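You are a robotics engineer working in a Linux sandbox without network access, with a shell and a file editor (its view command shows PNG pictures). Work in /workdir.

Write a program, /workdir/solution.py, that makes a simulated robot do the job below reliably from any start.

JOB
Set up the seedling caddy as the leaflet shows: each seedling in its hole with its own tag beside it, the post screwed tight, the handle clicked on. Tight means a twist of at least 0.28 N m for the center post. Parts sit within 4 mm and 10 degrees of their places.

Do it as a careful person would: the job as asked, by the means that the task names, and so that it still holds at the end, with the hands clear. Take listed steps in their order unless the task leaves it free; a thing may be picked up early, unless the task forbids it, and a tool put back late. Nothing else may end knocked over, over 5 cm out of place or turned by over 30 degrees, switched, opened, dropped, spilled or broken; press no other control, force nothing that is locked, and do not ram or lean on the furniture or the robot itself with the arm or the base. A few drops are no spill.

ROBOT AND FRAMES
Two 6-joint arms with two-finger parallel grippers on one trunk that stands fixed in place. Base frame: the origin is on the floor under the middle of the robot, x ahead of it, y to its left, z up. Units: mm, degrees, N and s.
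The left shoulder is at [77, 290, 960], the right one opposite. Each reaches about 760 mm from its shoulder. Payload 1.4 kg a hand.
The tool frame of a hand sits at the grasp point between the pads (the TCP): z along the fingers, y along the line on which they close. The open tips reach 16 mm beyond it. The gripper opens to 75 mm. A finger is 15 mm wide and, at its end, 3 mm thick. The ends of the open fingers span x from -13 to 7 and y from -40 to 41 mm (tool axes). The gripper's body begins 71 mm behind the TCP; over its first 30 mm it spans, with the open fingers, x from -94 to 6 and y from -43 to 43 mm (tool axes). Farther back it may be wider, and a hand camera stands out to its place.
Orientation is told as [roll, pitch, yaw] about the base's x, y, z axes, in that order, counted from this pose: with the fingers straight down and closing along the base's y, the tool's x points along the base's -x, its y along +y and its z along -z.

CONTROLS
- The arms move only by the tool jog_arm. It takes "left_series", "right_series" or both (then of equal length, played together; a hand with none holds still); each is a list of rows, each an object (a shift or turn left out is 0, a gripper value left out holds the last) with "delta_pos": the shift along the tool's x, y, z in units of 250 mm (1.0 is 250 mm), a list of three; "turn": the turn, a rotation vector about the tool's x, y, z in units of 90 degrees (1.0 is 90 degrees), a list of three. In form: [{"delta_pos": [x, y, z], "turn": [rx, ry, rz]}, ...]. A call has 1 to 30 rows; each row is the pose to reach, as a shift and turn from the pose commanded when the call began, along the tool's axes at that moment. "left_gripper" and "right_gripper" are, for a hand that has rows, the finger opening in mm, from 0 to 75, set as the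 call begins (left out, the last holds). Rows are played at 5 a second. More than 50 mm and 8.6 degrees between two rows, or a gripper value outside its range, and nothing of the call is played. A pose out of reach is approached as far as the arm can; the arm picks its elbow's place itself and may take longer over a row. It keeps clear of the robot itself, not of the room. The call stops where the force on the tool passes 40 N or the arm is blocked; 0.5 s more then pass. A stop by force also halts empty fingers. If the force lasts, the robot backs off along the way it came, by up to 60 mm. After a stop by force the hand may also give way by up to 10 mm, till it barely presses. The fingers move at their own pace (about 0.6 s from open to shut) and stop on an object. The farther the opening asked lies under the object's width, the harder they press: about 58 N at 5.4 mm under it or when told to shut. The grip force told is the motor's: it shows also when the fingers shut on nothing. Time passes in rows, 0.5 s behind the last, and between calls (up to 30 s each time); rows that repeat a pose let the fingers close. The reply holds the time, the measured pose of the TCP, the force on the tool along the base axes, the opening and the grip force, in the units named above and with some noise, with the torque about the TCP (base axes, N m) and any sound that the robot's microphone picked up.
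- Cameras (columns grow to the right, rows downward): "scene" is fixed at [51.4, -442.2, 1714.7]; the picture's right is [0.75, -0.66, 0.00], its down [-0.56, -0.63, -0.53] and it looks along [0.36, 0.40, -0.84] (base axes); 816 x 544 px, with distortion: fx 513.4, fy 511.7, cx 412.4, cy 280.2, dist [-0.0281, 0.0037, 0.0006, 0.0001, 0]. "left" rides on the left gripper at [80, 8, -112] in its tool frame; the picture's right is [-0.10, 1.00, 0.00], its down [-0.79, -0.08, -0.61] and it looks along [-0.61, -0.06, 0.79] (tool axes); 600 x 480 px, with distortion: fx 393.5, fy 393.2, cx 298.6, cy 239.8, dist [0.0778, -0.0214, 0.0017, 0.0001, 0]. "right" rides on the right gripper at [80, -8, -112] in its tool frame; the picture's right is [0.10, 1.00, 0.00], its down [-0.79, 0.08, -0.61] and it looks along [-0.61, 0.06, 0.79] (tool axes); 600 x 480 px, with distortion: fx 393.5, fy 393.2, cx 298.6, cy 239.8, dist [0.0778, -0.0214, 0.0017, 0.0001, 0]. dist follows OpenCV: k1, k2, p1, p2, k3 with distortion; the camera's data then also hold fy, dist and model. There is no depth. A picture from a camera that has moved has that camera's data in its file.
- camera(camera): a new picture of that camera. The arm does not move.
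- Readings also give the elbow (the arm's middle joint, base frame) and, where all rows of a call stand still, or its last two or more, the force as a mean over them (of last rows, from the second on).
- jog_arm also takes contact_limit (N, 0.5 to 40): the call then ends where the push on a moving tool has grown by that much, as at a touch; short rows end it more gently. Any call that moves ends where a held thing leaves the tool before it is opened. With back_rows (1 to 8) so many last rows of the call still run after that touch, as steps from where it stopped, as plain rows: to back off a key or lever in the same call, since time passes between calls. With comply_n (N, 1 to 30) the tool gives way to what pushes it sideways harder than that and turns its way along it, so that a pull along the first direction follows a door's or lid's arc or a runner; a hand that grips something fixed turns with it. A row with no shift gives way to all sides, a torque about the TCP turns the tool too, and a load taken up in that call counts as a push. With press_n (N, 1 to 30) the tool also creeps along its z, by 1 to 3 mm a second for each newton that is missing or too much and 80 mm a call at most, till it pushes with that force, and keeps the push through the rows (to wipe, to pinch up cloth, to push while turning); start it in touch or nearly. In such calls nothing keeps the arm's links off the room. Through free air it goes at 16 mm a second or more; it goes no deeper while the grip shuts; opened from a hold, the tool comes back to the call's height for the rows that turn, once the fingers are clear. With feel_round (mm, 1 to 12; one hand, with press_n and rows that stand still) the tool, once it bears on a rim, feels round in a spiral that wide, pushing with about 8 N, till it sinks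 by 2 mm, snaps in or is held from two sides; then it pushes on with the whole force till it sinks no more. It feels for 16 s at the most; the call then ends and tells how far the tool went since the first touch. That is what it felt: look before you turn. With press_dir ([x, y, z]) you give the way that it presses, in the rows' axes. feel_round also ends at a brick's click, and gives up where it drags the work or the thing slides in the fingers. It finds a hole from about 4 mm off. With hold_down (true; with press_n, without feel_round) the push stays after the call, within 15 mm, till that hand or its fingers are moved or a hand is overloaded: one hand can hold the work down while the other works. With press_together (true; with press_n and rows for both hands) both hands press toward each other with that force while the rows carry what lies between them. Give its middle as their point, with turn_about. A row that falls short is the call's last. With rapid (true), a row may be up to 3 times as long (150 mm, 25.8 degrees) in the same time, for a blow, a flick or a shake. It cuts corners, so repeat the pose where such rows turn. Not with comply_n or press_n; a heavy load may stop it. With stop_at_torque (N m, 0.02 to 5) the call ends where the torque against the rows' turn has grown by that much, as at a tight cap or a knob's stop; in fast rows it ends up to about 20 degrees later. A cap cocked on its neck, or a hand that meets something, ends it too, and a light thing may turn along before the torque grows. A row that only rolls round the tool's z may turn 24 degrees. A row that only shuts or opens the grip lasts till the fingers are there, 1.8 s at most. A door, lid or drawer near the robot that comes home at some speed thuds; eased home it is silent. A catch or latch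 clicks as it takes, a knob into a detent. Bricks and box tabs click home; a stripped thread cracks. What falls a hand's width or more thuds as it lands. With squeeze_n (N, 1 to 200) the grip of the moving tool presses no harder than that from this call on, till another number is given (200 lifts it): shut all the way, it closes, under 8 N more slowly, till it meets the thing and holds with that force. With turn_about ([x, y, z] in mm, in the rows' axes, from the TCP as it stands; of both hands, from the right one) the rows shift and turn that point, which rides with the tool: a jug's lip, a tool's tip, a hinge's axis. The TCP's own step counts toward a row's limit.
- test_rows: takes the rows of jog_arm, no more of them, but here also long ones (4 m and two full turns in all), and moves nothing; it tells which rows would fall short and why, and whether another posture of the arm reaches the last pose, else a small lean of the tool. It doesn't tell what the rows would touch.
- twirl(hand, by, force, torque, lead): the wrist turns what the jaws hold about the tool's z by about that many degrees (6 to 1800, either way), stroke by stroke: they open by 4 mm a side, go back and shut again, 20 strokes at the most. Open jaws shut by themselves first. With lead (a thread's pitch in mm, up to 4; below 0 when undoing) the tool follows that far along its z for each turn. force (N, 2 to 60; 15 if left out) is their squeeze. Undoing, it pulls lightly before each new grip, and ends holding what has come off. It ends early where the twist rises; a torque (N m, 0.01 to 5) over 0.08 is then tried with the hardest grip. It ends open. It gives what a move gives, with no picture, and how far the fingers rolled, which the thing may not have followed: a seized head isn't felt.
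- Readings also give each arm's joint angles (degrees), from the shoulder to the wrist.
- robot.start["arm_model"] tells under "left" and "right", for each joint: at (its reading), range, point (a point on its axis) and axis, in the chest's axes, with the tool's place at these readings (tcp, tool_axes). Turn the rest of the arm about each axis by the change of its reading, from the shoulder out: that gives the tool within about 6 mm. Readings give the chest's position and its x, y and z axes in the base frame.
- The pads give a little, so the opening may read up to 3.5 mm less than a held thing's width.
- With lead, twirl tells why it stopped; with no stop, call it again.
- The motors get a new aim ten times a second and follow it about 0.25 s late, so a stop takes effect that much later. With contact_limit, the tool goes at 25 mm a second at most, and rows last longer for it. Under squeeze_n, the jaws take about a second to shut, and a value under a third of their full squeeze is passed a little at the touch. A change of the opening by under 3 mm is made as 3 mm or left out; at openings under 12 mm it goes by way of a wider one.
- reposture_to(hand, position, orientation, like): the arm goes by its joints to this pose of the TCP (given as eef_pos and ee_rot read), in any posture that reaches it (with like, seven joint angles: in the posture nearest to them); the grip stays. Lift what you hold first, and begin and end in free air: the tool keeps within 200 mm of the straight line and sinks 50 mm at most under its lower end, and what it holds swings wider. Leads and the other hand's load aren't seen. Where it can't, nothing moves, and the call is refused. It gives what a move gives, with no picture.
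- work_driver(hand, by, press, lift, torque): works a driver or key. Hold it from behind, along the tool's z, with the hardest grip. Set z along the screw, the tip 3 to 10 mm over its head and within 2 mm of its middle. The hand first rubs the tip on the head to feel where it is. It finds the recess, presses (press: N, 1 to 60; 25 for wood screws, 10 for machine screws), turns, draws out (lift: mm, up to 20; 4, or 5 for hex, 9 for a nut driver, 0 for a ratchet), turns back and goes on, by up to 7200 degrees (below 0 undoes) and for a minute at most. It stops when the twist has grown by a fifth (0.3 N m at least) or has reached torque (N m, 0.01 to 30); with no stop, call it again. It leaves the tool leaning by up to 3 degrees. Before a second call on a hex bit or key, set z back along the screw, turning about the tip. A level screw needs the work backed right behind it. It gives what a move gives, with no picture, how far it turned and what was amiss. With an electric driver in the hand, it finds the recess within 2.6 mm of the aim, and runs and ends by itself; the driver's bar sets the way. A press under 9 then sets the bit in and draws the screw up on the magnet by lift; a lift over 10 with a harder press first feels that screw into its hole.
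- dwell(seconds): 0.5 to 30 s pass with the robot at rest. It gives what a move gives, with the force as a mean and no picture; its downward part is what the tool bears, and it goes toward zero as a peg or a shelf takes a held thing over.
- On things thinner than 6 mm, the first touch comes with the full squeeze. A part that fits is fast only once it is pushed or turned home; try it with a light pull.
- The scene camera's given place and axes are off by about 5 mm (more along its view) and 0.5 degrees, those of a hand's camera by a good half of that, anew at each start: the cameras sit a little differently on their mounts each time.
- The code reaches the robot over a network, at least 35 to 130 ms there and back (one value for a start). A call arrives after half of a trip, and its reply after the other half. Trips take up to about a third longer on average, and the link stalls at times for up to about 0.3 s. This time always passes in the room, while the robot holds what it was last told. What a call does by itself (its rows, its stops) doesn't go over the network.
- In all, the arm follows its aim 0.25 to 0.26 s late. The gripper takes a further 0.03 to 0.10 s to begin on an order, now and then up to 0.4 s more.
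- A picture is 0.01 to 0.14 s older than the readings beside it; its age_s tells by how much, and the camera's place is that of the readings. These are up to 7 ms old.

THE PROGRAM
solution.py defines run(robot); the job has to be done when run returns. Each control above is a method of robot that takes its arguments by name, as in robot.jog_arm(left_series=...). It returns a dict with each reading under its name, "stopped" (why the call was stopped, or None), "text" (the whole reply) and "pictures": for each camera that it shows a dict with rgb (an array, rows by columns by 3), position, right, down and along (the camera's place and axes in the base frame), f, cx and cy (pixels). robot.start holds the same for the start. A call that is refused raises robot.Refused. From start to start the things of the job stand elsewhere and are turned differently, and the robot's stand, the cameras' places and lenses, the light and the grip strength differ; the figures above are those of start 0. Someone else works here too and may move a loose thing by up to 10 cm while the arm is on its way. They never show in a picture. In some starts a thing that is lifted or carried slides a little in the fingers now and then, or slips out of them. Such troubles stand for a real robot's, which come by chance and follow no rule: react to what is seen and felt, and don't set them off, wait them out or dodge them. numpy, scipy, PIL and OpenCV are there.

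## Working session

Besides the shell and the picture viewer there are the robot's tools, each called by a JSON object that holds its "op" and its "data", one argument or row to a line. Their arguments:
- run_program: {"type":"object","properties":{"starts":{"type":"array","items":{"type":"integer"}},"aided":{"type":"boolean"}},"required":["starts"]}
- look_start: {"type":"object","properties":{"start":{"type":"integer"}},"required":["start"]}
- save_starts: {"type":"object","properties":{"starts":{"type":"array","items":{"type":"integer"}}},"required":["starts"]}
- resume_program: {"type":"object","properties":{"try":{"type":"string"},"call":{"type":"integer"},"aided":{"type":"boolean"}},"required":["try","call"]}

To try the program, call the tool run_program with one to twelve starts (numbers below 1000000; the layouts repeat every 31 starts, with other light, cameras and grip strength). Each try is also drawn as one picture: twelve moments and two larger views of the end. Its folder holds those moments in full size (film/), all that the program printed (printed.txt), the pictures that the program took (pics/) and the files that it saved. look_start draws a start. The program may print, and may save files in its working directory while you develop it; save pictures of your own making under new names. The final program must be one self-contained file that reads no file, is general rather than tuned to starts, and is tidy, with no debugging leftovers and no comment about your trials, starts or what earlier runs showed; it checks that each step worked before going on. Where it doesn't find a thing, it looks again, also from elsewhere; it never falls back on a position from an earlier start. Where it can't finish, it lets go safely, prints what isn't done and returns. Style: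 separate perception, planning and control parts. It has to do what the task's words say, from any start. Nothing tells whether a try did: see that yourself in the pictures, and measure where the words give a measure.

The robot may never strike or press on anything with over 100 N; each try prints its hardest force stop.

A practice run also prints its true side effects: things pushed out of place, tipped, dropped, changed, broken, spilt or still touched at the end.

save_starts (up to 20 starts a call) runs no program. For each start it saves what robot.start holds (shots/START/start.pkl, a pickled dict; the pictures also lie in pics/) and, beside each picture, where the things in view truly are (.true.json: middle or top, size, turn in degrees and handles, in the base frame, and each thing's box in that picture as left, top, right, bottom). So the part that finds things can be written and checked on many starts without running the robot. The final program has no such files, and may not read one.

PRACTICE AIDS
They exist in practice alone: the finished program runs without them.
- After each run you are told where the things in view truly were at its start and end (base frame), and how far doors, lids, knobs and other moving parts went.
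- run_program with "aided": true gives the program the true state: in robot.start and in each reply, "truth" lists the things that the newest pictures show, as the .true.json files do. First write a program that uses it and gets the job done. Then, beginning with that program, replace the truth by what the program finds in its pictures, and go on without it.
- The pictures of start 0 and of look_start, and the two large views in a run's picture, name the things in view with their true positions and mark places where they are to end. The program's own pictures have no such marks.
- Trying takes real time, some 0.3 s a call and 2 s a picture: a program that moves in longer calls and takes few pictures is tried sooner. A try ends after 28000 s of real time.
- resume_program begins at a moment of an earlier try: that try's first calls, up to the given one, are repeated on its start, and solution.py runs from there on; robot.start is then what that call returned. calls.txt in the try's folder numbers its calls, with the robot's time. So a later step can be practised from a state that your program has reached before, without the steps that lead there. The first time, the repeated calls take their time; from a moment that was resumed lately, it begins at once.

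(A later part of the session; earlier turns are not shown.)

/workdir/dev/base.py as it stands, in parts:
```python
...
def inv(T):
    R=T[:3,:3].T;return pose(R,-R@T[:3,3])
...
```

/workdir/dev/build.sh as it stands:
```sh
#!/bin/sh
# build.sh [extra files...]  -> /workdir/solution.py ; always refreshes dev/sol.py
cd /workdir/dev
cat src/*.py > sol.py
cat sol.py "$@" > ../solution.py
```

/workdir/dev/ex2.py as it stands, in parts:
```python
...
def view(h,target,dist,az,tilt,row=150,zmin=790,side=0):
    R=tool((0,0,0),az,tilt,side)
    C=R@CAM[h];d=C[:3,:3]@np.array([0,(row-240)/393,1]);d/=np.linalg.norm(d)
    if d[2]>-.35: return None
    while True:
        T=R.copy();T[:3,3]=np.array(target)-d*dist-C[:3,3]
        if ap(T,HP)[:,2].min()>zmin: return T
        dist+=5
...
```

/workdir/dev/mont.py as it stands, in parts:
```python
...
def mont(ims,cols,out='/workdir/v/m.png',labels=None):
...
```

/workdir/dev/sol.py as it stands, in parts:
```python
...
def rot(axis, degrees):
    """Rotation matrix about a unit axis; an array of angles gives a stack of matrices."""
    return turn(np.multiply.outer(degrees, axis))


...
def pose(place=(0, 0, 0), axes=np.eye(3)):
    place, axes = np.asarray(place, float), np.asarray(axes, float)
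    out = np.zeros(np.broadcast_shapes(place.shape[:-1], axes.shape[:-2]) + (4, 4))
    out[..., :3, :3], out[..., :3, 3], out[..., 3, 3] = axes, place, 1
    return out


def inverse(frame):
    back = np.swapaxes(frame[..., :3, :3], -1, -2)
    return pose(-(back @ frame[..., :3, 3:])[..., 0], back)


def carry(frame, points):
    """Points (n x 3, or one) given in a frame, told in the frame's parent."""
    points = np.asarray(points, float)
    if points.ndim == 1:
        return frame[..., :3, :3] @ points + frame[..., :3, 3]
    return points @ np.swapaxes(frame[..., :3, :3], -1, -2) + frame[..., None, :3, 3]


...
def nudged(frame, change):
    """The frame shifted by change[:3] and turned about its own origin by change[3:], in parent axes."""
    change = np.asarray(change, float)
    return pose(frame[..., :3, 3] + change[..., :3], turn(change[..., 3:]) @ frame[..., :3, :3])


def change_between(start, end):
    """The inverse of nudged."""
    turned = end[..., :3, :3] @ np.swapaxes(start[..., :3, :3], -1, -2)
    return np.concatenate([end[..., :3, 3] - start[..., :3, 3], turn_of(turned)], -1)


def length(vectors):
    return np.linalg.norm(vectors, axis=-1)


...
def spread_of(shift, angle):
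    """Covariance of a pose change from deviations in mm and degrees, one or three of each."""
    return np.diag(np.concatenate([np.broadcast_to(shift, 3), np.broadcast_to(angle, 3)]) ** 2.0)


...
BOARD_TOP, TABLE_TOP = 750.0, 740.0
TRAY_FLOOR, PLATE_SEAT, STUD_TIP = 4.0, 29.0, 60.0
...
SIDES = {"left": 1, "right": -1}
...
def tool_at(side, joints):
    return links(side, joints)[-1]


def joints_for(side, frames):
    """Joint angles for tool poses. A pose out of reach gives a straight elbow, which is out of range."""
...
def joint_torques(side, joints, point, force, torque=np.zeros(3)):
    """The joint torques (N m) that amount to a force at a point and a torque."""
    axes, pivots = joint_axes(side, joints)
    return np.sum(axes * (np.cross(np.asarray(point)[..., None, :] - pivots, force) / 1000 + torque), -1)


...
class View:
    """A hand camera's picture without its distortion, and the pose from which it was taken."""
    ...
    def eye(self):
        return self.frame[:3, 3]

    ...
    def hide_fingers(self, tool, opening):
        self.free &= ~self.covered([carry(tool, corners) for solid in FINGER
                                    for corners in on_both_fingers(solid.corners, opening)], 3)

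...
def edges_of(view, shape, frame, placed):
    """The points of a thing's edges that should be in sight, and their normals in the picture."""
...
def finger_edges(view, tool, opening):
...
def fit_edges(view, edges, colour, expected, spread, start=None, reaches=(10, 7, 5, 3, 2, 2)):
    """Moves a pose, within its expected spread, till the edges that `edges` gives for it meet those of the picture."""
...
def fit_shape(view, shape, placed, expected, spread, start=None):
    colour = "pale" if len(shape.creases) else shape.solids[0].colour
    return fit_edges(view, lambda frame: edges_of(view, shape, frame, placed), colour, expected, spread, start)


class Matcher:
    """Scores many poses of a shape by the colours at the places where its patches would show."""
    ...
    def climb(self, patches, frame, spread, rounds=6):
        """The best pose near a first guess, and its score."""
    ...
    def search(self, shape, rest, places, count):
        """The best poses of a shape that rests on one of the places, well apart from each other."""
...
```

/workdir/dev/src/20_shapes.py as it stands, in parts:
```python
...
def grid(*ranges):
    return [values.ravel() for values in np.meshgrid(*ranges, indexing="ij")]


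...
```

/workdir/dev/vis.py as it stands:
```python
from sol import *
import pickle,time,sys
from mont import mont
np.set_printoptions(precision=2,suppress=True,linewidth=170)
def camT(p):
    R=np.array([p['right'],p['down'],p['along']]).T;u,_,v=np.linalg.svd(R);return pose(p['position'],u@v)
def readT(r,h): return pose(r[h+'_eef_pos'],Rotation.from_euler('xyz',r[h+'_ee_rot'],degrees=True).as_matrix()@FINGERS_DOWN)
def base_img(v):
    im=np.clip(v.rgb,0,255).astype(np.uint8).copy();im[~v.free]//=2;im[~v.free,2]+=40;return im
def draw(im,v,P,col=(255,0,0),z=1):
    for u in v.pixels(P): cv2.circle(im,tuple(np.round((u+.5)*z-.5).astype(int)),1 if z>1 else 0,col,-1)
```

```bash
cd /workdir; cat dev/base.py
```

```text
import numpy as np, pickle, json, cv2, os, time
from scipy.spatial.transform import Rotation as Ro
np.set_printoptions(precision=2,suppress=True,linewidth=170)
R0=np.diag([-1.,1,-1])
def Rx(a): a=np.radians(a);c,s=np.cos(a),np.sin(a);return np.array([[1,0,0],[0,c,-s],[0,s,c]])
def Ry(a): a=np.radians(a);c,s=np.cos(a),np.sin(a);return np.array([[c,0,s],[0,1,0],[-s,0,c]])
def Rz(a): a=np.radians(a);c,s=np.cos(a),np.sin(a);return np.array([[c,-s,0],[s,c,0],[0,0,1]])
def pose(R=None,p=(0,0,0)):
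    T=np.eye(4)
    if R is not None: T[:3,:3]=R
    T[:3,3]=p;return T
def inv(T):
    R=T[:3,:3].T;return pose(R,-R@T[:3,3])
def ap(T,X): return np.asarray(X)@T[:3,:3].T+T[:3,3]
def rv(R): return np.degrees(Ro.from_matrix(R).as_rotvec())
def Rv(v): return Ro.from_rotvec(np.radians(v)).as_matrix()
def read_pose(r,h): return pose(Ro.from_euler('xyz',r[h+'_ee_rot'],degrees=True).as_matrix()@R0,r[h+'_eef_pos'])
def read_q(r,h): return np.array(r[h+'_joint angles'])[[0,1,3,4,5,6]]
def tool(p,az=0,tilt=0,side=0): return pose(Rz(az)@Ry(-tilt)@Rx(side)@R0,p)
SG={'left':1,'right':-1}
LO=np.array([-148,-88,2,-88,2,-118.]);HI=np.array([173,118,175,88,178,118.])
L2=np.hypot(245,60);A2=np.degrees(np.arctan2(60,245))
def fk(h,q,frames=False):
    s=SG[h]
    T1=pose(Rz(-s*q[0]),(60,300*s,960))
    T2=T1@pose(Ry(q[1]),(20,0,0))
    T3=T2@pose(Ry(q[2]-90),(0,0,264))
    T4=T3@pose(Ry(q[3]-90),(245,0,60))
    T5=T4@pose(Rx(s*(q[4]-90)),(0,0,-74))
    T6=T5@pose(Rz(s*q[5]))
    T=T6@pose(R0,(-44,0,-166.3))
    return (T1,T2,T3,T4,T5,T6,T) if frames else T
def ik(h,T):
    s=SG[h];R=T[:3,:3]
    C=T[:3,3]-166.3*R[:,2]-44*R[:,0]-np.array([60,300*s,960])
    a=np.degrees(np.arctan2(C[1],C[0]))
    M=Rz(-a)@R@R0
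    b=np.degrees(np.arcsin(np.clip(-M[1,2],-1,1)))
    p=np.degrees(np.arctan2(M[0,2],M[2,2]))
    c=np.degrees(np.arctan2(M[1,0],M[1,1]))
    r=np.hypot(C[0],C[1])-20+74*np.sin(np.radians(p));z=C[2]+74*np.cos(np.radians(p))
    d=np.hypot(r,z)
    if d>264+L2-.01 or d<60: return None
    e=np.degrees(np.arccos((d*d-264**2-L2**2)/(2*264*L2)))
    q2=np.degrees(np.arctan2(r,z))-np.degrees(np.arccos((d*d+264**2-L2**2)/(2*264*d)))
    q3=e+A2
    return np.array([-s*a,q2,q3,p+180-q2-q3,90+s*b,s*c])
def margin(q): return -99 if q is None else float(min((q-LO).min(),(HI-q).min(),q[2]-A2-10))
def camT(p):
    R=np.array([p['right'],p['down'],p['along']]).T;u,_,v=np.linalg.svd(R)
    return pose(u@v,p['position'])
def projc(p,Y):
    x=Y[...,0]/Y[...,2];y=Y[...,1]/Y[...,2];k1,k2,p1,p2,k3=p['dist'];r=x*x+y*y
    g=1+k1*r+k2*r*r
    return np.stack([(x*g+2*p1*x*y+p2*(r+2*x*x))*p['f']+p['cx'],(y*g+p1*(r+2*y*y)+2*p2*x*y)*p['fy']+p['cy']],-1)
def proj(p,X,T=None): return projc(p,ap(inv(camT(p) if T is None else T),X))
def rays(p,uv):
    K=np.array([[p['f'],0,p['cx']],[0,p['fy'],p['cy']],[0,0,1]])
    n=cv2.undistortPoints(np.asarray(uv,float).reshape(-1,1,2),K,np.array(p['dist'],float))[:,0]
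    return np.c_[n,np.ones(len(n))]
class Bot:
    def __init__(s,robot):
        s.r=robot;s.last=robot.start;s.cmd={h:read_pose(s.last,h) for h in SG};s.log=[]
    def go(s,h,T,**k):
        q0=ik(h,s.cmd[h]);q1=ik(h,T)
        if margin(q1)<0: print('unreachable',h,T[:3,3],q1);return False
        n=1
        while True:
            P=[fk(h,q0+(q1-q0)*i/n) for i in range(n+1)]
            if all(np.linalg.norm(a[:3,3]-b[:3,3])<45 and np.linalg.norm(rv(a[:3,:3].T@b[:3,:3]))<8 for a,b in zip(P,P[1:])):break
            n+=1
        s.rows(h,P[1:]+[P[-1]],**k);return True
    def rows(s,h,P,grip=None,**k):
        for i in range(0,len(P),30):
            rows=[]
            for T in P[i:i+30]:
                D=inv(s.cmd[h])@T;rows.append({'delta_pos':(D[:3,3]/250).tolist(),'turn':(rv(D[:3,:3])/90).tolist()})
            a={h+'_series':rows}
            if grip is not None:a[h+'_gripper']=grip
            s.last=s.r.jog_arm(**a,**k);s.cmd[h]=T
            if s.last['stopped']:
                print('STOP',s.last['stopped']);s.cmd[h]=read_pose(s.last,h);break
        return s.last
    def shot(s,c,name=''):
        r=s.r.camera(camera=c)
        e=dict(name=name,cam=c,pic=r['pictures'][c],truth=r.get('truth'),read={k:v for k,v in s.last.items() if k not in('pictures','truth','text')},cmd=dict(s.cmd))
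        s.log.append(e);return e
    def save(s): pickle.dump(s.log,open('log.pkl','wb'))
```

View /workdir/start0/pics/000_scene.png

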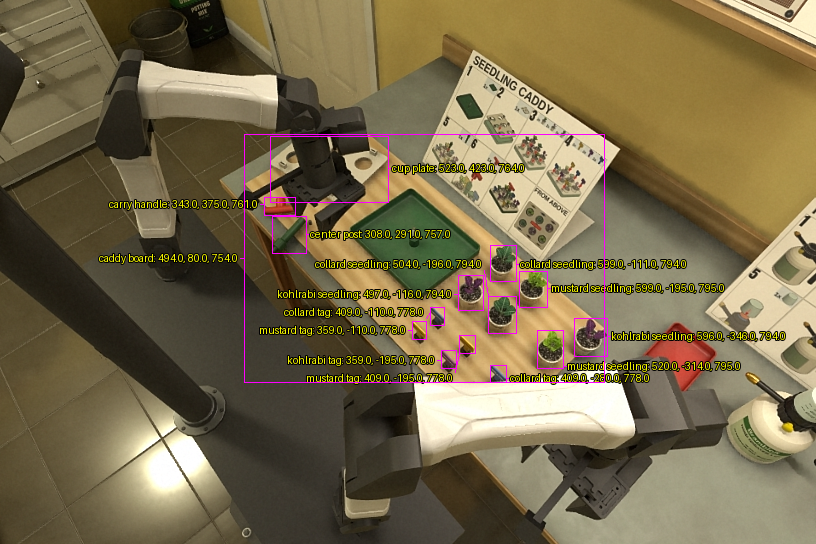

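```bash
cd /workdir; cat dev/mont.py; cat dev/ex6.py; python3 - <<'E'
import pickle
L=pickle.load(open('runs/009_start2/cwd/log.pkl','rb')) if __import__('os').path.exists('runs/009_start2/cwd/log.pkl') else pickle.load(open('runs/009_start2/log.pkl','rb'))
for i,e in enumerate(L): print(i,e['name'],e['cam'],len(e['truth'] or []))
import json
print(json.dumps(L[3]['truth'][:4],indent=0)[:1500])
E
ls runs/009_start2
```

```text
import sys,pickle,numpy as np,cv2
from PIL import Image
def mont(ims,cols,out='/workdir/v/m.png',labels=None):
    H=max(i.shape[0] for i in ims);W=max(i.shape[1] for i in ims)
    rows=(len(ims)+cols-1)//cols
    M=np.zeros((rows*H,cols*W,3),np.uint8)
    for k,i in enumerate(ims):
        i=np.ascontiguousarray(i).copy()
        if labels: cv2.putText(i,str(labels[k]),(3,14),0,.5,(0,255,255),1)
        M[k//cols*H:k//cols*H+i.shape[0],k%cols*W:k%cols*W+i.shape[1]]=i
    Image.fromarray(M).save(out)
if __name__=='__main__':
    L=pickle.load(open(sys.argv[1]+'/log.pkl','rb'));I=list(map(int,sys.argv[3:]))
    mont([L[i]['pic']['rgb'] for i in I],3 if len(I)>4 else 2,'/workdir/v/'+sys.argv[2]+'.png',['%d %s'%(i,L[i]['name']) for i in I])
def run(robot):
    b=Bot(robot);rng=np.random.default_rng(0);D=[];t0=time.time()
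    for h,w in(('left',75),('left',20),('right',75)):
        s=SG[h]
        b.go(h,tool((380,300*s,930),0,0));b.rows(h,[b.cmd[h]]*3,grip=w)
        for i in range(500):
            while True:
                T=tool((rng.uniform(120,340),s*rng.uniform(-50,620),rng.choice([765,rng.uniform(750,1050)])),rng.uniform(-130,130),rng.uniform(-40,65),rng.uniform(-20,20))
                if margin(ik(h,T))>2:break
            Dl=inv(b.cmd[h])@T
            r=robot.test_rows(**{h+'_series':[{'delta_pos':(Dl[:3,3]/250).tolist(),'turn':(rv(Dl[:3,:3])/90).tolist()}]})
            D.append((h,w,T,str(r.get(h+' hand would fall short'))))
        b.go(h,tool((258,473*s,1000),40*s,10))
    pickle.dump(D,open('D.pkl','wb'))
    print(robot.start['arm_model'].keys(),[k for k in robot.start])
0 start left 16
1 start right 16
2 tray left 16
3 tray left 16
4 tray left 16
5 survey left 16
6 plate left 16
7 plate left 16
8 post left 16
9 post left 16
10 handle left 16
11 handle left 16
12 tray right 16
13 tray right 16
14 survey right 16
15 survey right 16
16 survey right 16
17 cup right 16
18 cup right 16
19 tag right 16
[
{
"name": "cup plate",
"centre": [
564.0,
384.0,
764.0
],
"size": [
244.0,
196.0,
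29.0
],
"yaw": -90.0,
"tilt": 0,
"foot_top_z": [
750.0,
779.0
]
},
{
"name": "collard seedling",
"centre": [
649.0,
-111.0,
794.0
],
"size": [
51.0,
50.0,
88.0
],
"yaw": -100.0,
"tilt": 0,
"foot_top_z": [
750.0,
838.0
]
},
{
"name": "collard tag",
"centre": [
459.0,
-280.0,
778.0
],
"size": [
38.0,
3.0,
56.0
],
"yaw": -90.0,
"tilt": 0,
"foot_top_z": [
750.0,
806.0
]
},
{
"name": "kohlrabi seedling",
"centre": [
569.0,
-93.0,
794.0
],
"size": [
51.0,
50.0,
87.0
],
"yaw": 113.0,
"tilt": 0,
"foot_top_z": [
750.0,
837.0
]
}
]
calls.txt
film
film.png
log.pkl
pics
printed.txt
solution.py
```

```bash
cd /workdir; python3 dev/mont.py runs/009_start30 m 0 2 5 6 8 10 14 15 17; cat runs/009_start30/solution.py | sed -n '/^def run/,$p'; python3 - <<'E'
import pickle
L=pickle.load(open('dev/layouts.pkl','rb'))
print(L[1])
E
```

```text
def run(robot):
    b=Bot(robot);K=KEY[min(KEY,key=lambda k:np.linalg.norm(np.array(k)-robot.start['pictures']['scene']['position']))];t=np.array(K['tray']+(760,))
    for h in SG: b.log.append(dict(name='start',cam=h,pic=robot.start['pictures'][h],truth=robot.start.get('truth'),read={k:v for k,v in b.last.items() if k not in('pictures','truth','text')},cmd=dict(b.cmd)))
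    def see(h,name,*a):
        T=look(h,*a)
        if T is None: print('no',name,a);return
        b.go(h,T);b.shot(h,name)
    h='left'
    see(h,'tray',(480,80,750),430,0,10);see(h,'tray',t,340,35,0);see(h,'tray',t,340,-30,15)
    see(h,'survey',t+(-60,290,0),430,0,5)
    see(h,'plate',K['plate'],300,0,5);see(h,'plate',K['plate'],260,40,20)
    for n in('post','handle'): see(h,n,K[n],240,-30,-5);see(h,n,K[n],260,45,0)
    b.go(h,tool((258,473,1000),40,10))
    h='right'
    see(h,'tray',t,400,0,10);see(h,'tray',t,340,-35,20)
    see(h,'survey',t+(-100,-275,20),400,0,0);see(h,'survey',t+(50,-275,20),400,0,10);see(h,'survey',t+(50,-440,0),400,0,10)
    see(h,'cup',t+(-10,-190,30),260,0,10);see(h,'cup',t+(85,-275,30),270,0,25);see(h,'tag',t+(-105,-275,30),250,-20,5)
    if K['ly']: see(h,'lying',K['ly'],280,0,10);see(h,'lying',K['ly'],280,40,15)
    b.go(h,tool((258,-473,1000),-40,10))
    b.save()
    if K['tray']==(414,80):
      h='left';b.go(h,tool((300,300,900),0,0))
      for y in (450,376,300,220,100):
        for az,t in ((0,0),(90,0),(-90,0),(0,25)):
            o=[]
            for x in (150,180,210,240,270):
                T=tool((x,y,765),az,t);Dl=inv(b.cmd[h])@T
                if margin(ik(h,T))<0:o.append('ik');continue
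                r=robot.test_rows(left_series=[{'delta_pos':(Dl[:3,3]/250).tolist(),'turn':(rv(Dl[:3,:3])/90).tolist()}]);o.append(str(r.get('left hand would fall short'))[:170])
            print(y,az,t,o)
{'tray': (514, 80), 'things': [{'name': 'cup plate', 'centre': [594.0, 429.0, 764.0], 'size': [244.0, 196.0, 29.0], 'yaw': -15.0, 'tilt': 0, 'foot_top_z': [750.0, 779.0], 'box': [143, 316, 312, 440]}, {'name': 'collard seedling', 'centre': [599.0, -110.0, 794.0], 'size': [51.0, 50.0, 88.0], 'yaw': -100.0, 'tilt': 0, 'foot_top_z': [750.0, 838.0], 'box': [370, 190, 392, 232]}, {'name': 'collard tag', 'centre': [409.0, -280.0, 778.0], 'size': [38.0, 3.0, 56.0], 'yaw': -90.0, 'tilt': 0, 'foot_top_z': [750.0, 806.0], 'box': [486, 191, 494, 209]}, {'name': 'kohlrabi seedling', 'centre': [473.0, -118.0, 794.0], 'size': [51.0, 50.0, 87.0], 'yaw': 106.0, 'tilt': 0, 'foot_top_z': [750.0, 837.0], 'box': [424, 236, 432, 245]}, {'name': 'kohlrabi tag', 'centre': [359.0, -280.0, 778.0], 'size': [38.0, 3.0, 56.0], 'yaw': -90.0, 'tilt': 0, 'foot_top_z': [750.0, 806.0], 'box': [506, 198, 513, 215]}, {'name': 'mustard seedling', 'centre': [599.0, -195.0, 795.0], 'size': [51.0, 50.0, 89.0], 'yaw': -88.0, 'tilt': 0, 'foot_top_z': [750.0, 839.0], 'box': [389, 174, 410, 205]}, {'name': 'mustard tag', 'centre': [359.0, -110.0, 778.0], 'size': [38.0, 3.0, 56.0], 'yaw': -90.0, 'tilt': 0, 'foot_top_z': [750.0, 806.0], 'box': [474, 232, 484, 253]}, {'name': 'mustard seedling', 'centre': [473.0, -307.0, 795.0], 'size': [51.0, 50.0, 89.0], 'yaw': 134.0, 'tilt': 0, 'foot_top_z': [750.0, 839.0], 'box': [460, 167, 480, 206]}, {'name': 'mustard tag', 'centre': [409.0, -195.0, 778.0], 'size': [38.0, 3.0, 56.0], 'yaw': -90.0, 'tilt': 0, 'foot_top_z': [750.0, 806.0], 'box': [470, 208, 479, 228]}, {'name':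 'collard seedling', 'centre': [527.0, -216.0, 794.0], 'size': [51.0, 50.0, 88.0], 'yaw': -170.0, 'tilt': 0, 'foot_top_z': [750.0, 838.0]}, {'name': 'collard tag', 'centre': [409.0, -110.0, 778.0], 'size': [38.0, 3.0, 56.0], 'yaw': -90.0, 'tilt': 0, 'foot_top_z': [750.0, 806.0], 'box': [453, 228, 462, 246]}, {'name': 'kohlrabi seedling', 'centre': [577.0, -422.0, 764.0], 'size': [51.0, 50.0, 87.0], 'yaw': 5.0, 'tilt': 80, 'foot_top_z': [723.0, 804.0], 'box': [449, 150, 467, 177]}, {'name': 'kohlrabi tag', 'centre': [359.0, -195.0, 778.0], 'size': [38.0, 3.0, 56.0], 'yaw': -90.0, 'tilt': 0, 'foot_top_z': [750.0, 806.0], 'box': [490, 213, 500, 233]}, {'name': 'center post', 'centre': [356.0, 272.0, 762.0], 'size': [27.0, 27.0, 106.0], 'yaw': -4.0, 'tilt': 87, 'foot_top_z': [745.0, 779.0], 'box': [362, 348, 415, 377]}, {'name': 'carry handle', 'centre': [376.0, 344.0, 761.0], 'size': [80.0, 24.0, 37.0], 'yaw': -178.0, 'tilt': 104, 'foot_top_z': [745.0, 777.0], 'box': [333, 371, 377, 401]}, {'name': 'caddy board', 'centre': [494.0, 80.0, 754.0], 'size': [860.0, 350.0, 28.0], 'yaw': -90.0, 'tilt': 0, 'foot_top_z': [740.0, 768.0], 'box': [163, 185, 519, 474]}]}
```

View /workdir/v/m.png

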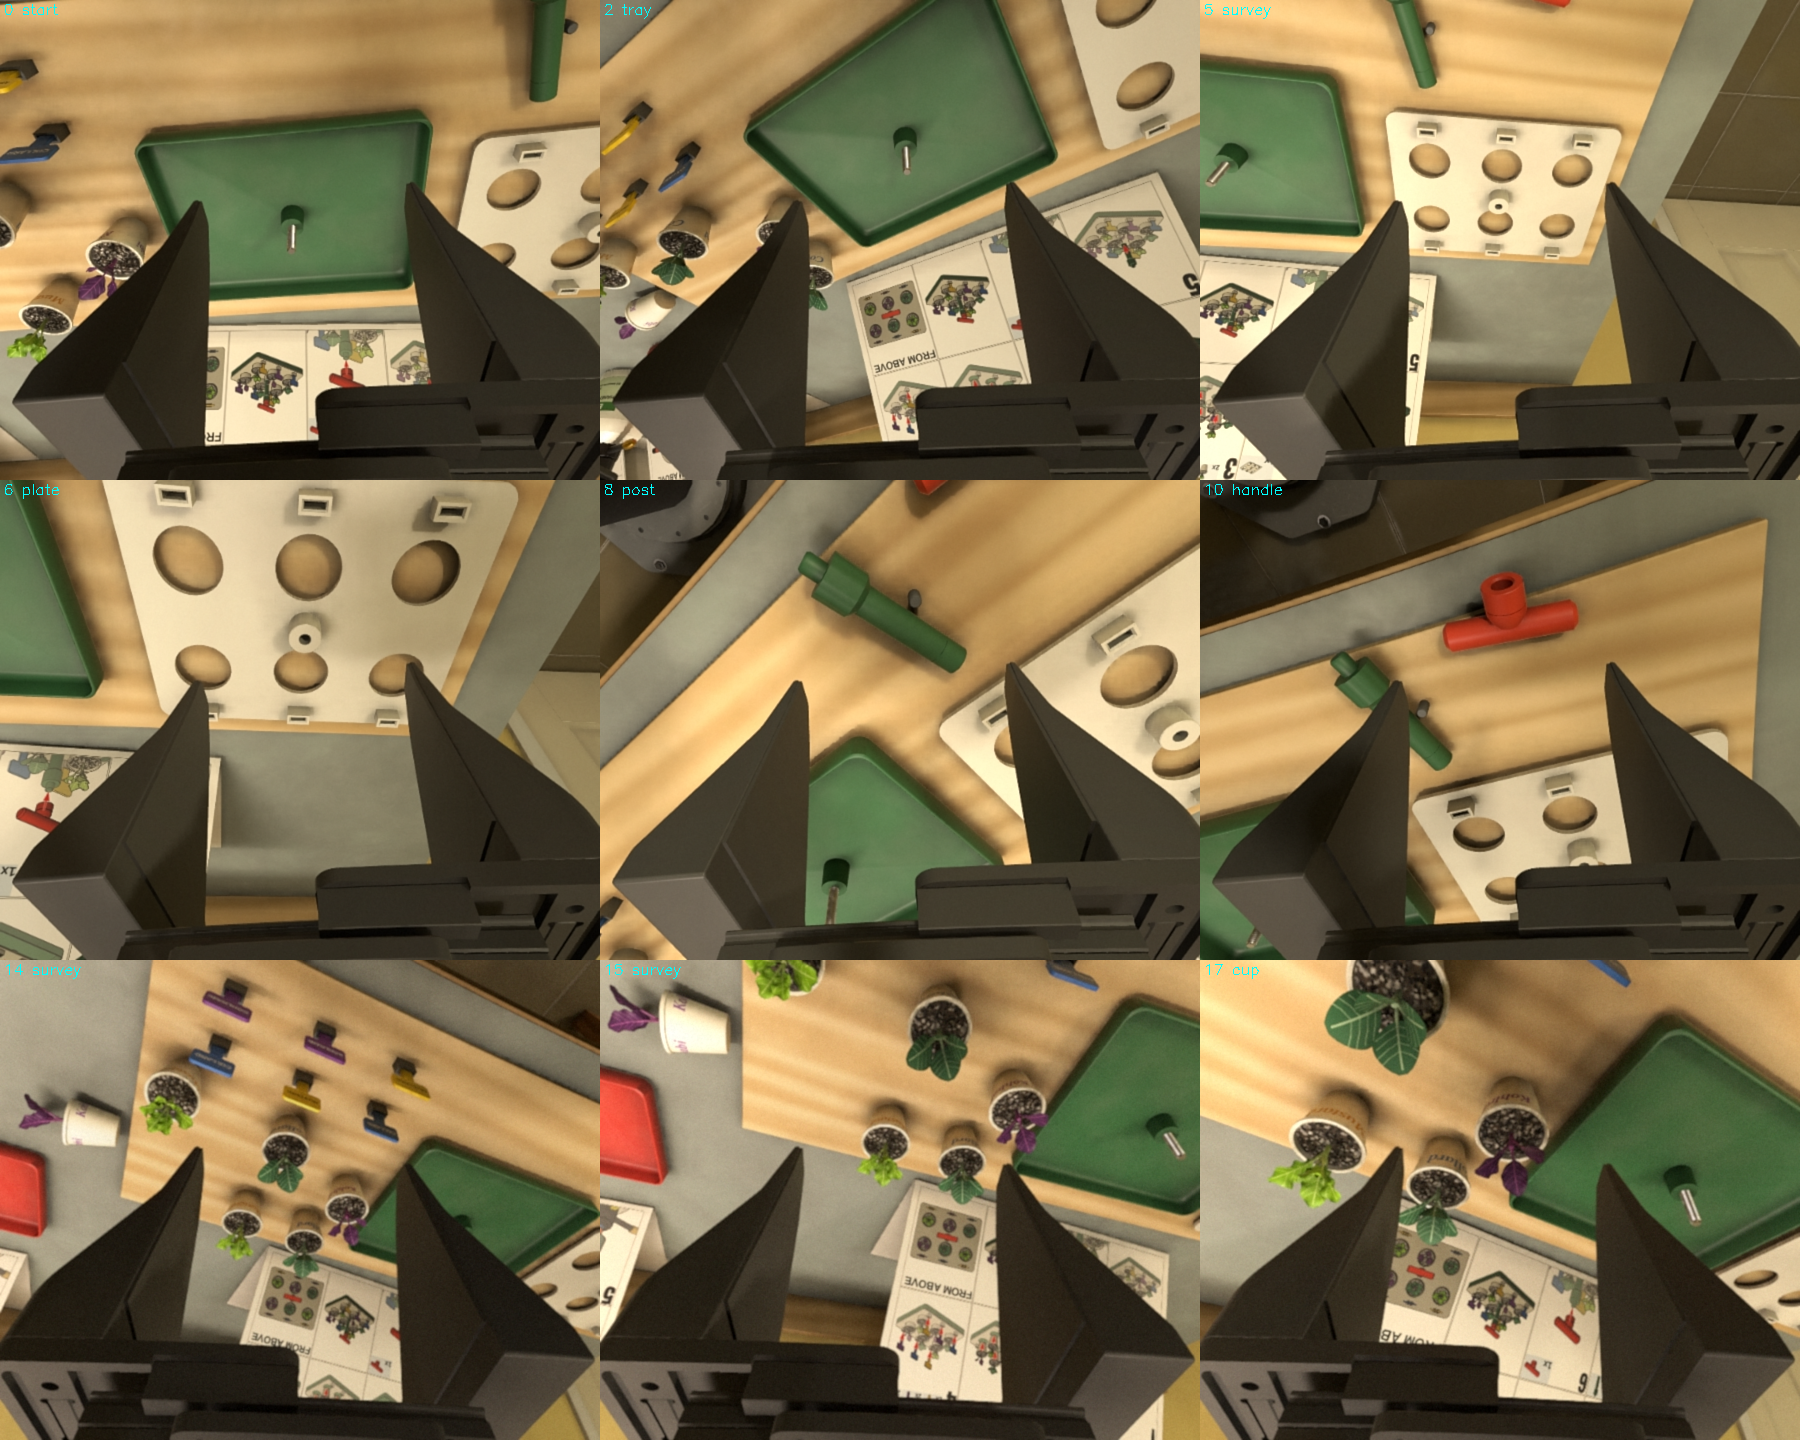

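```bash
cd /workdir; grep -n -i "lever\|sag\|grav" dev/*.py | grep -v "^dev/sol.py" | head -20; cat dev/geo3.py | head -70; python3 - <<'E'
import pickle
L=pickle.load(open('runs/009_start2/log.pkl','rb'))
e=L[3];print({k:v for k,v in e['pic'].items() if k!='rgb'});print(e['read'])
E
```

```text
dev/geo3.py:4:def grav(h,q):
dev/geo3.py:13:for c in C: c['g']=grav('left',c['q']);c['trk']=c['q']-ik('left',c['cmd'])
from fitlib import *
C=pickle.load(open('cal.pkl','rb'))
PW=pose(Rz(6),(488,419,761))
def grav(h,q):
    F=fk(h,q,True);s=SG[h]
    ax=[-s*F[0][:3,2],F[1][:3,1],F[2][:3,1],F[3][:3,1],s*F[4][:3,0],s*F[5][:3,2]]
    ms=[(1,1.5,(0,0,132)),(2,1.0,(125,0,50)),(3,.45,(0,0,-55)),(4,.4,(0,0,-40)),(5,.7,(0,0,-75))]
    t=np.zeros(6)
    for k,m,c in ms:
        P=ap(F[k],c)
        for j in range(k+1): t[j]+=ax[j]@np.cross(P-F[j][:3,3],[0,0,-9.81*m])/1000
    return t
for c in C: c['g']=grav('left',c['q']);c['trk']=c['q']-ik('left',c['cmd'])
def run(use):
    def res(x,pr=True):
        o=[]
        for c in C:
            q=c['q']+x[:6]+use[0]*x[6:12]*c['g']+use[1]*x[12:18]*c['trk']+use[2]*x[30:36]*np.tanh(c['g']/.3)
            Tt=fk('left',q);Tm=step(PW,x[24:30])@c['T']@inv(step(c['M'],x[18:24]))
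            D=inv(Tt)@Tm;o.append(np.r_[Tm[:3,3]-Tt[:3,3],rv(D[:3,:3])*4])
        if not pr: return np.array(o)
        return np.r_[np.concatenate(o),x[:18]/10,x[18:21]/8,x[21:24]/1,x[24:27]/2,x[27:29]*10,x[29],x[30:]/3]
    s=least_squares(res,np.zeros(36));r=res(s.x,False);r[:,3:]/=4
    print(use,'rms',r.std(0),'max',abs(r).max(0));print(s.x.reshape(-1,6));return r
for u in[(0,0,0),(1,0,0),(0,1,0),(1,1,0),(1,1,1)]: r=run(u)
print(np.array([c['g'] for c in C]).std(0),np.array([c['g'] for c in C]).mean(0))
{'position': array([ 351.6,   47.3, 1028.6]), 'right': array([-0.1019,  0.9947,  0.0131]), 'down': array([0.6059, 0.0517, 0.7939]), 'along': array([ 0.789 ,  0.0888, -0.6079]), 'f': 393.5, 'cx': 298.6, 'cy': 239.8, 'fy': 393.2, 'dist': array([ 0.0778, -0.0214,  0.0017,  0.0001,  0.    ]), 'model': 'radial', 'age_s': 0.045}
{'stopped': None, 'clock': 3.5, 'left_eef_pos': [457.0, 58.7, 941.9], 'left_ee_rot': [-0.7, -14.8, 11.3], 'left_contact_force': [-8.6, 5.4, -2.7], 'left_torque': [-0.06, -0.04, -0.03], 'left_grip_width': 75.0, 'left_finger_force': 0.2, 'left_joint angles': [31.1, 42.4, 0.0, 54.3, 71.8, 99.4, 41.4], 'left_elbow': [229.9, 198.0, 1154.9], 'right_eef_pos': [257.5, -472.3, 1028.0], 'right_ee_rot': [-0.7, 0.3, -0.2], 'right_contact_force': [-0.3, 0.1, 0.0], 'right_torque': [-0.03, -0.02, -0.02], 'right_grip_width': 75.0, 'right_finger_force': 0.1, 'right_joint angles': [-35.1, 6.1, 0.0, 87.3, 86.5, 90.7, -34.9], 'right_elbow': [99.0, -328.0, 1223.1], "left joints allow a turn about the tool's z of": [160.0, -70.0], 'chest position': [0.0, 0.1, 960.0], 'chest axes': [[1.0, 0.0, 0.0], [0.0, 1.0, 0.0], [0.0, 0.0, 1.0]]}
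```

```bash
cd /workdir/dev; cat > src/45_calibration.py <<'E'


@dataclass
class Stance:
    """An arm's joints as read and as commanded, and its opening."""
    side: int
    read: np.ndarray
    command: np.ndarray
    opening: float


def camera_mount(side):
    return pose((80, 8 * side, -111.5), rot(Z, 5.6 * side) @ rot(Y, -37.73) @ rot(Z, 90))


class Calibration:
    """A Kalman filter over what the readings leave open.

    For each arm it holds the joints' offsets and their sag, the camera's seat, and a small rest that fades as the
    hand moves on. The tray's pose and the seated plate's place on it follow.
    """
    PLAY = np.array([0.176, 0.035, 0, 0.015, 0.05, 0.07])
    SAG = np.array([0, 1.0, 0.45, 2.5, 0, 0])
    OFFSET, EXTRA_SAG, SEAT, REST = np.split(np.arange(24), 4)
    TRAY, PLATE = np.split(np.arange(48, 60), 2)
    REST_SPREAD = spread_of(0.35, 0.08)
    FIT_SPREAD = spread_of(0.12, 0.05)

    def __init__(self):
        arm = [2.0] * 6 + [0.01, 0.5, 0.4, 1.0, 0.5, 0.01] + [2.5, 2.5, 3, 0.2, 0.2, 0.2] + [0.35] * 3 + [0.08] * 3
        self.state = np.zeros(60)
        self.spread = np.diag(np.square(arm + arm + [150, 200, 0.3, 0.05, 0.05, 10] + [0.4, 0.4, 1, 0.3, 0.3, 0.6]))
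        self.last_place = {1: np.zeros(3), -1: np.zeros(3)}

    def part(self, side, which, state=None):
        return (self.state if state is None else state)[..., which + (0 if side > 0 else 24)]

    def joint_errors(self, side, joints, lag=0.0, state=None):
        """True joint angles less their readings; lag is the reading less the command."""
        levers = joint_torques(side, joints, carry(tool_at(side, joints), np.array([-44.0, 0, -110])), -Z)
        sag = (self.SAG + self.part(side, self.EXTRA_SAG, state)) * levers
        return self.part(side, self.OFFSET, state) + sag + self.PLAY * np.tanh(lag / 0.15) + 0.04 * lag

    def tool(self, stance, state=None):
        joints = stance.read + self.joint_errors(stance.side, stance.read, stance.read - stance.command, state)
        return nudged(tool_at(stance.side, joints), self.part(stance.side, self.REST, state))

    def camera(self, stance, state=None):
        return self.tool(stance, state) @ nudged(camera_mount(stance.side), self.part(stance.side, self.SEAT, state))

    def readings_for(self, side, frames):
        """What the joints must read for the tool to be truly at these poses."""
        joints = joints_for(side, nudged(frames, -self.part(side, self.REST)))
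        return joints - self.joint_errors(side, joints - self.part(side, self.OFFSET))

    def tray(self, state=None):
        return nudged(pose((490, 80, BOARD_TOP)), (self.state if state is None else state)[..., self.TRAY])

    def plate(self, state=None):
        return self.tray(state) @ nudged(pose(PLATE_SEAT * Z), (self.state if state is None else state)[..., self.PLATE])

    def arrive(self, stance):
        """Lets the rest fade by how far the hand has come since its last picture."""
        place = tool_at(stance.side, stance.read)[:3, 3]
        kept = np.exp(-(length(place - self.last_place[stance.side]) + 10) / 150)
        self.last_place[stance.side] = place
        rest = self.REST + (0 if stance.side > 0 else 24)
        fade = np.ones(len(self.state))
        fade[rest] = kept
        self.state, self.spread = self.state * fade, self.spread * np.outer(fade, fade)
        self.spread[np.ix_(rest, rest)] += (1 - kept ** 2) * self.REST_SPREAD

    def appearance(self, view, stance, landmark, state):
        """Where a landmark would seem to be from the view's assumed pose, and how that changes with the state."""
        states = state + 0.01 * np.vstack([np.zeros(len(state)), np.eye(len(state))])
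        frames = view.frame @ inverse(self.camera(stance, states)) @ landmark(states)
        return frames[0], change_between(frames[0], frames[1:]).T / 0.01

    def expect(self, view, stance, landmark):
        """A landmark's pose and its spread, as the view should show it. Landmark maps a state to a pose."""
        frame, slopes = self.appearance(view, stance, landmark, self.state)
        return frame, slopes @ self.spread @ slopes.T + self.FIT_SPREAD

    def absorb(self, view, stance, landmark, fit):
        """Takes in a landmark's fit, and corrects the view's pose."""
        softening = np.linalg.inv(np.eye(6) + fit.information @ self.FIT_SPREAD)
        information, pull, state = softening @ fit.information, softening @ fit.pull, self.state
        for _ in range(3):
            frame, slopes = self.appearance(view, stance, landmark, state)
            gap = change_between(fit.frame, frame) + slopes @ (self.state - state)
            gain = self.spread @ slopes.T @ np.linalg.inv(np.eye(6) + information @ slopes @ self.spread @ slopes.T)
            state = self.state + gain @ (pull - information @ gap)
        spread = self.spread - gain @ information @ slopes @ self.spread
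        self.state, self.spread = state, (spread + spread.T) / 2
        view.frame = self.camera(stance)
E
./build.sh; cat > t1.py <<'E'
from vis import *
def stance_of(e):
    h=e['cam'];s=SIDES[h]
    return Stance(s,joints_for(s,camT(e['pic'])@inverse(camera_mount(s))),joints_for(s,e['cmd'][h]),e['read'][h+'_grip_width'])
def truth_tray(L):
    for t in L[0]['truth']:
        if t['name']=='caddy board': return np.array(t['centre'][:2])+(20,0)
if __name__=='__main__':
  ims=[]
  for st in sys.argv[1:]:
    L=pickle.load(open('../runs/%s/log.pkl'%st,'rb'));c=Calibration();print(st,truth_tray(L));nf={1:0,-1:0};found=False
    for i,e in enumerate(L):
        t0=time.time();S=stance_of(e);v=View(e['pic']);c.arrive(S);v.frame=c.camera(S);msg=''
        if nf[S.side]<3:
            lm=lambda x:c.tool(S,x);ex,sp=c.expect(v,S,lm)
            f=fit_edges(v,lambda T:finger_edges(v,T,S.opening),'finger',ex,sp,reaches=(24,14,8,5,3,2,2));c.absorb(v,S,lm,f);nf[S.side]+=1
            msg+=' fingers %d/%d %s'%(f.agreed,f.seen,c.part(S.side,c.SEAT))
        v.hide_fingers(c.tool(S),S.opening)
        im=base_img(v);draw(im,v,finger_edges(v,c.tool(S),S.opening)[0],(0,255,255))
        ex,sp=c.expect(v,S,c.tray);m=Matcher(v)
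        if not found:
            P=np.column_stack([*grid(np.arange(350,650,14.),np.arange(-150,320,14.)),[BOARD_TOP]*0+[BOARD_TOP]*len(grid(np.arange(350,650,14.),np.arange(-150,320,14.))[0])])
            r=m.search(TRAY,TRAY.rests[0],P,1);start,sc=r[0] if r else (ex,0)
            if r: start,sc=m.climb(TRAY.rests[0].patches,start,spread_of(10,3))
        else: start,sc=m.climb(TRAY.rests[0].patches,ex,sp)
        f=fit_shape(v,TRAY,[],ex,sp,start);d=change_between(ex,f.frame)
        msg+=' tray sc %.2f %d/%d d %s maha %.1f'%(sc,f.agreed,f.seen,d,d@np.linalg.solve(sp,d))
        draw(im,v,edges_of(v,TRAY,f.frame,[])[0])
        if f.agreed>(40 if found else 100) and f.quality>.55: c.absorb(v,S,c.tray,f);found=True;msg+=' ok'
        print(i,e['name'],msg,'%.2fs'%(time.time()-t0));ims.append(im)
    print(c.state.reshape(-1,6),c.tray()[:3,3]);print(np.sqrt(np.diag(c.spread)).reshape(-1,6))
  mont([ims[i] for i in (0,1,2,3,4,12,13,14,17)],3)
E
python3 t1.py 009_start30
```

```text
009_start30 [464.  80.]
0 start  fingers 5/88 [ 0.8   4.05  5.59 -0.09  0.03 -0.02] tray sc 0.66 48/166 d [-22.24  23.7  -26.76   6.65   1.21   6.48] maha 8.6 0.11s
1 start  fingers 10/89 [-5.03  2.76  1.21 -0.02 -0.03 -0.02] tray sc 0.53 0/59 d [ 0.  0.  0. -0.  0.  0.] maha 0.0 0.09s
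2 tray  fingers 2/88 [ 0.52  4.01  6.44 -0.09  0.04 -0.01] tray sc 0.36 12/187 d [-33.21  -1.42 -15.44   1.81   4.95 109.01] maha 115.6 0.08s
3 tray  fingers 1/88 [ 0.54  4.03  6.41 -0.09  0.04 -0.01] tray sc 0.65 126/156 d [-35.22   9.59 -10.92  -0.58   1.29  -1.04] maha 0.8 ok 0.10s
4 tray  tray sc 0.43 117/191 d [ 5.74 -0.57 -0.09  0.03  1.15  0.08] maha 21.1 ok 0.05s
5 survey  tray sc 0.04 8/98 d [-30.19 -20.51  -1.37  -0.42   0.54   0.08] maha 51.0 0.05s
6 plate  tray sc 0.04 0/88 d [ 0.  0.  0. -0. -0. -0.] maha 0.0 0.05s
7 plate  tray sc 0.00 0/0 d [0. 0. 0. 0. 0. 0.] maha 0.0 0.04s
8 post  tray sc 0.00 0/62 d [ 0.  0.  0.  0. -0.  0.] maha 0.0 0.04s
9 post  tray sc 0.04 0/73 d [0. 0. 0. 0. 0. 0.] maha 0.0 0.05s
10 handle  tray sc 0.01 0/9 d [ 0.  0.  0.  0. -0.  0.] maha 0.0 0.04s
11 handle  tray sc 0.00 0/0 d [0. 0. 0. 0. 0. 0.] maha 0.0 0.04s
12 tray  fingers 1/89 [-5.02  2.76  1.32 -0.05 -0.03 -0.  ] tray sc 0.76 165/177 d [  5.58  -0.29 -10.4    0.35   2.87   8.32] maha 27.2 ok 0.06s
13 tray  fingers 2/89 [-5.06  3.03  1.43  0.03 -0.01  0.05] tray sc 0.42 25/205 d [ 0.94 -1.79  0.24 -0.35  0.04 -0.1 ] maha 3.3 0.06s
14 survey  tray sc 0.29 20/86 d [ -0.14  -4.   -18.    -0.64   0.03  -0.03] maha 25.0 0.04s
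15 survey  tray sc 0.27 48/101 d [12.05  2.79  2.44 -0.09  0.21  0.07] maha 9.7 0.04s
16 survey  tray sc 0.00 0/0 d [0. 0. 0. 0. 0. 0.] maha 0.0 0.04s
17 cup  tray sc 0.52 55/133 d [13.69  5.5  -3.04 -0.38  0.22 -0.15] maha 42.8 0.05s
18 cup  tray sc 0.07 9/82 d [-5.59 -2.71 -2.33 -0.26 -0.09 -0.02] maha 1.5 0.05s
19 tag  tray sc 0.13 15/60 d [-0.31 -0.31 -0.61 -0.02 -0.02 -0.01] maha 0.1 0.04s
20 lying  tray sc 0.00 0/0 d [0. 0. 0. 0. 0. 0.] maha 0.0 0.04s
21 lying  tray sc 0.11 5/18 d [11.37  2.84  1.98  0.15  0.29 -0.02] maha 2.1 0.04s
[[ -1.56  -2.4    1.52  -0.72   1.07  -2.38]
 [  0.     0.03   0.05   0.36  -0.01   0.  ]
 [  0.67   4.7    6.52   0.23  -0.05   0.12]
 [ -0.     0.     0.    -0.     0.    -0.  ]
 [  3.83  -0.09  -1.19  -0.51   3.38   6.39]
 [  0.    -0.    -0.01  -0.     0.     0.  ]
 [ -5.06   3.03   1.43   0.03  -0.01   0.05]
 [ -0.     0.     0.    -0.    -0.    -0.  ]
 [-20.79  23.02  -0.09  -0.    -0.01  -1.73]
 [  0.     0.     0.     0.     0.     0.  ]] [469.21 103.02 749.91]
[[0.57 0.62 0.88 0.46 0.22 0.91]
 [0.01 0.49 0.4  1.   0.5  0.01]
 [0.44 0.49 0.95 0.14 0.12 0.19]
 [0.35 0.35 0.35 0.08 0.08 0.08]
 [0.43 0.96 1.59 0.81 0.36 1.21]
 [0.01 0.5  0.4  1.   0.5  0.01]
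 [0.4  0.52 0.59 0.16 0.19 0.18]
 [0.35 0.35 0.35 0.08 0.08 0.08]
 [2.5  3.98 0.3  0.05 0.05 0.96]
 [0.4  0.4  1.   0.3  0.3  0.6 ]]
```

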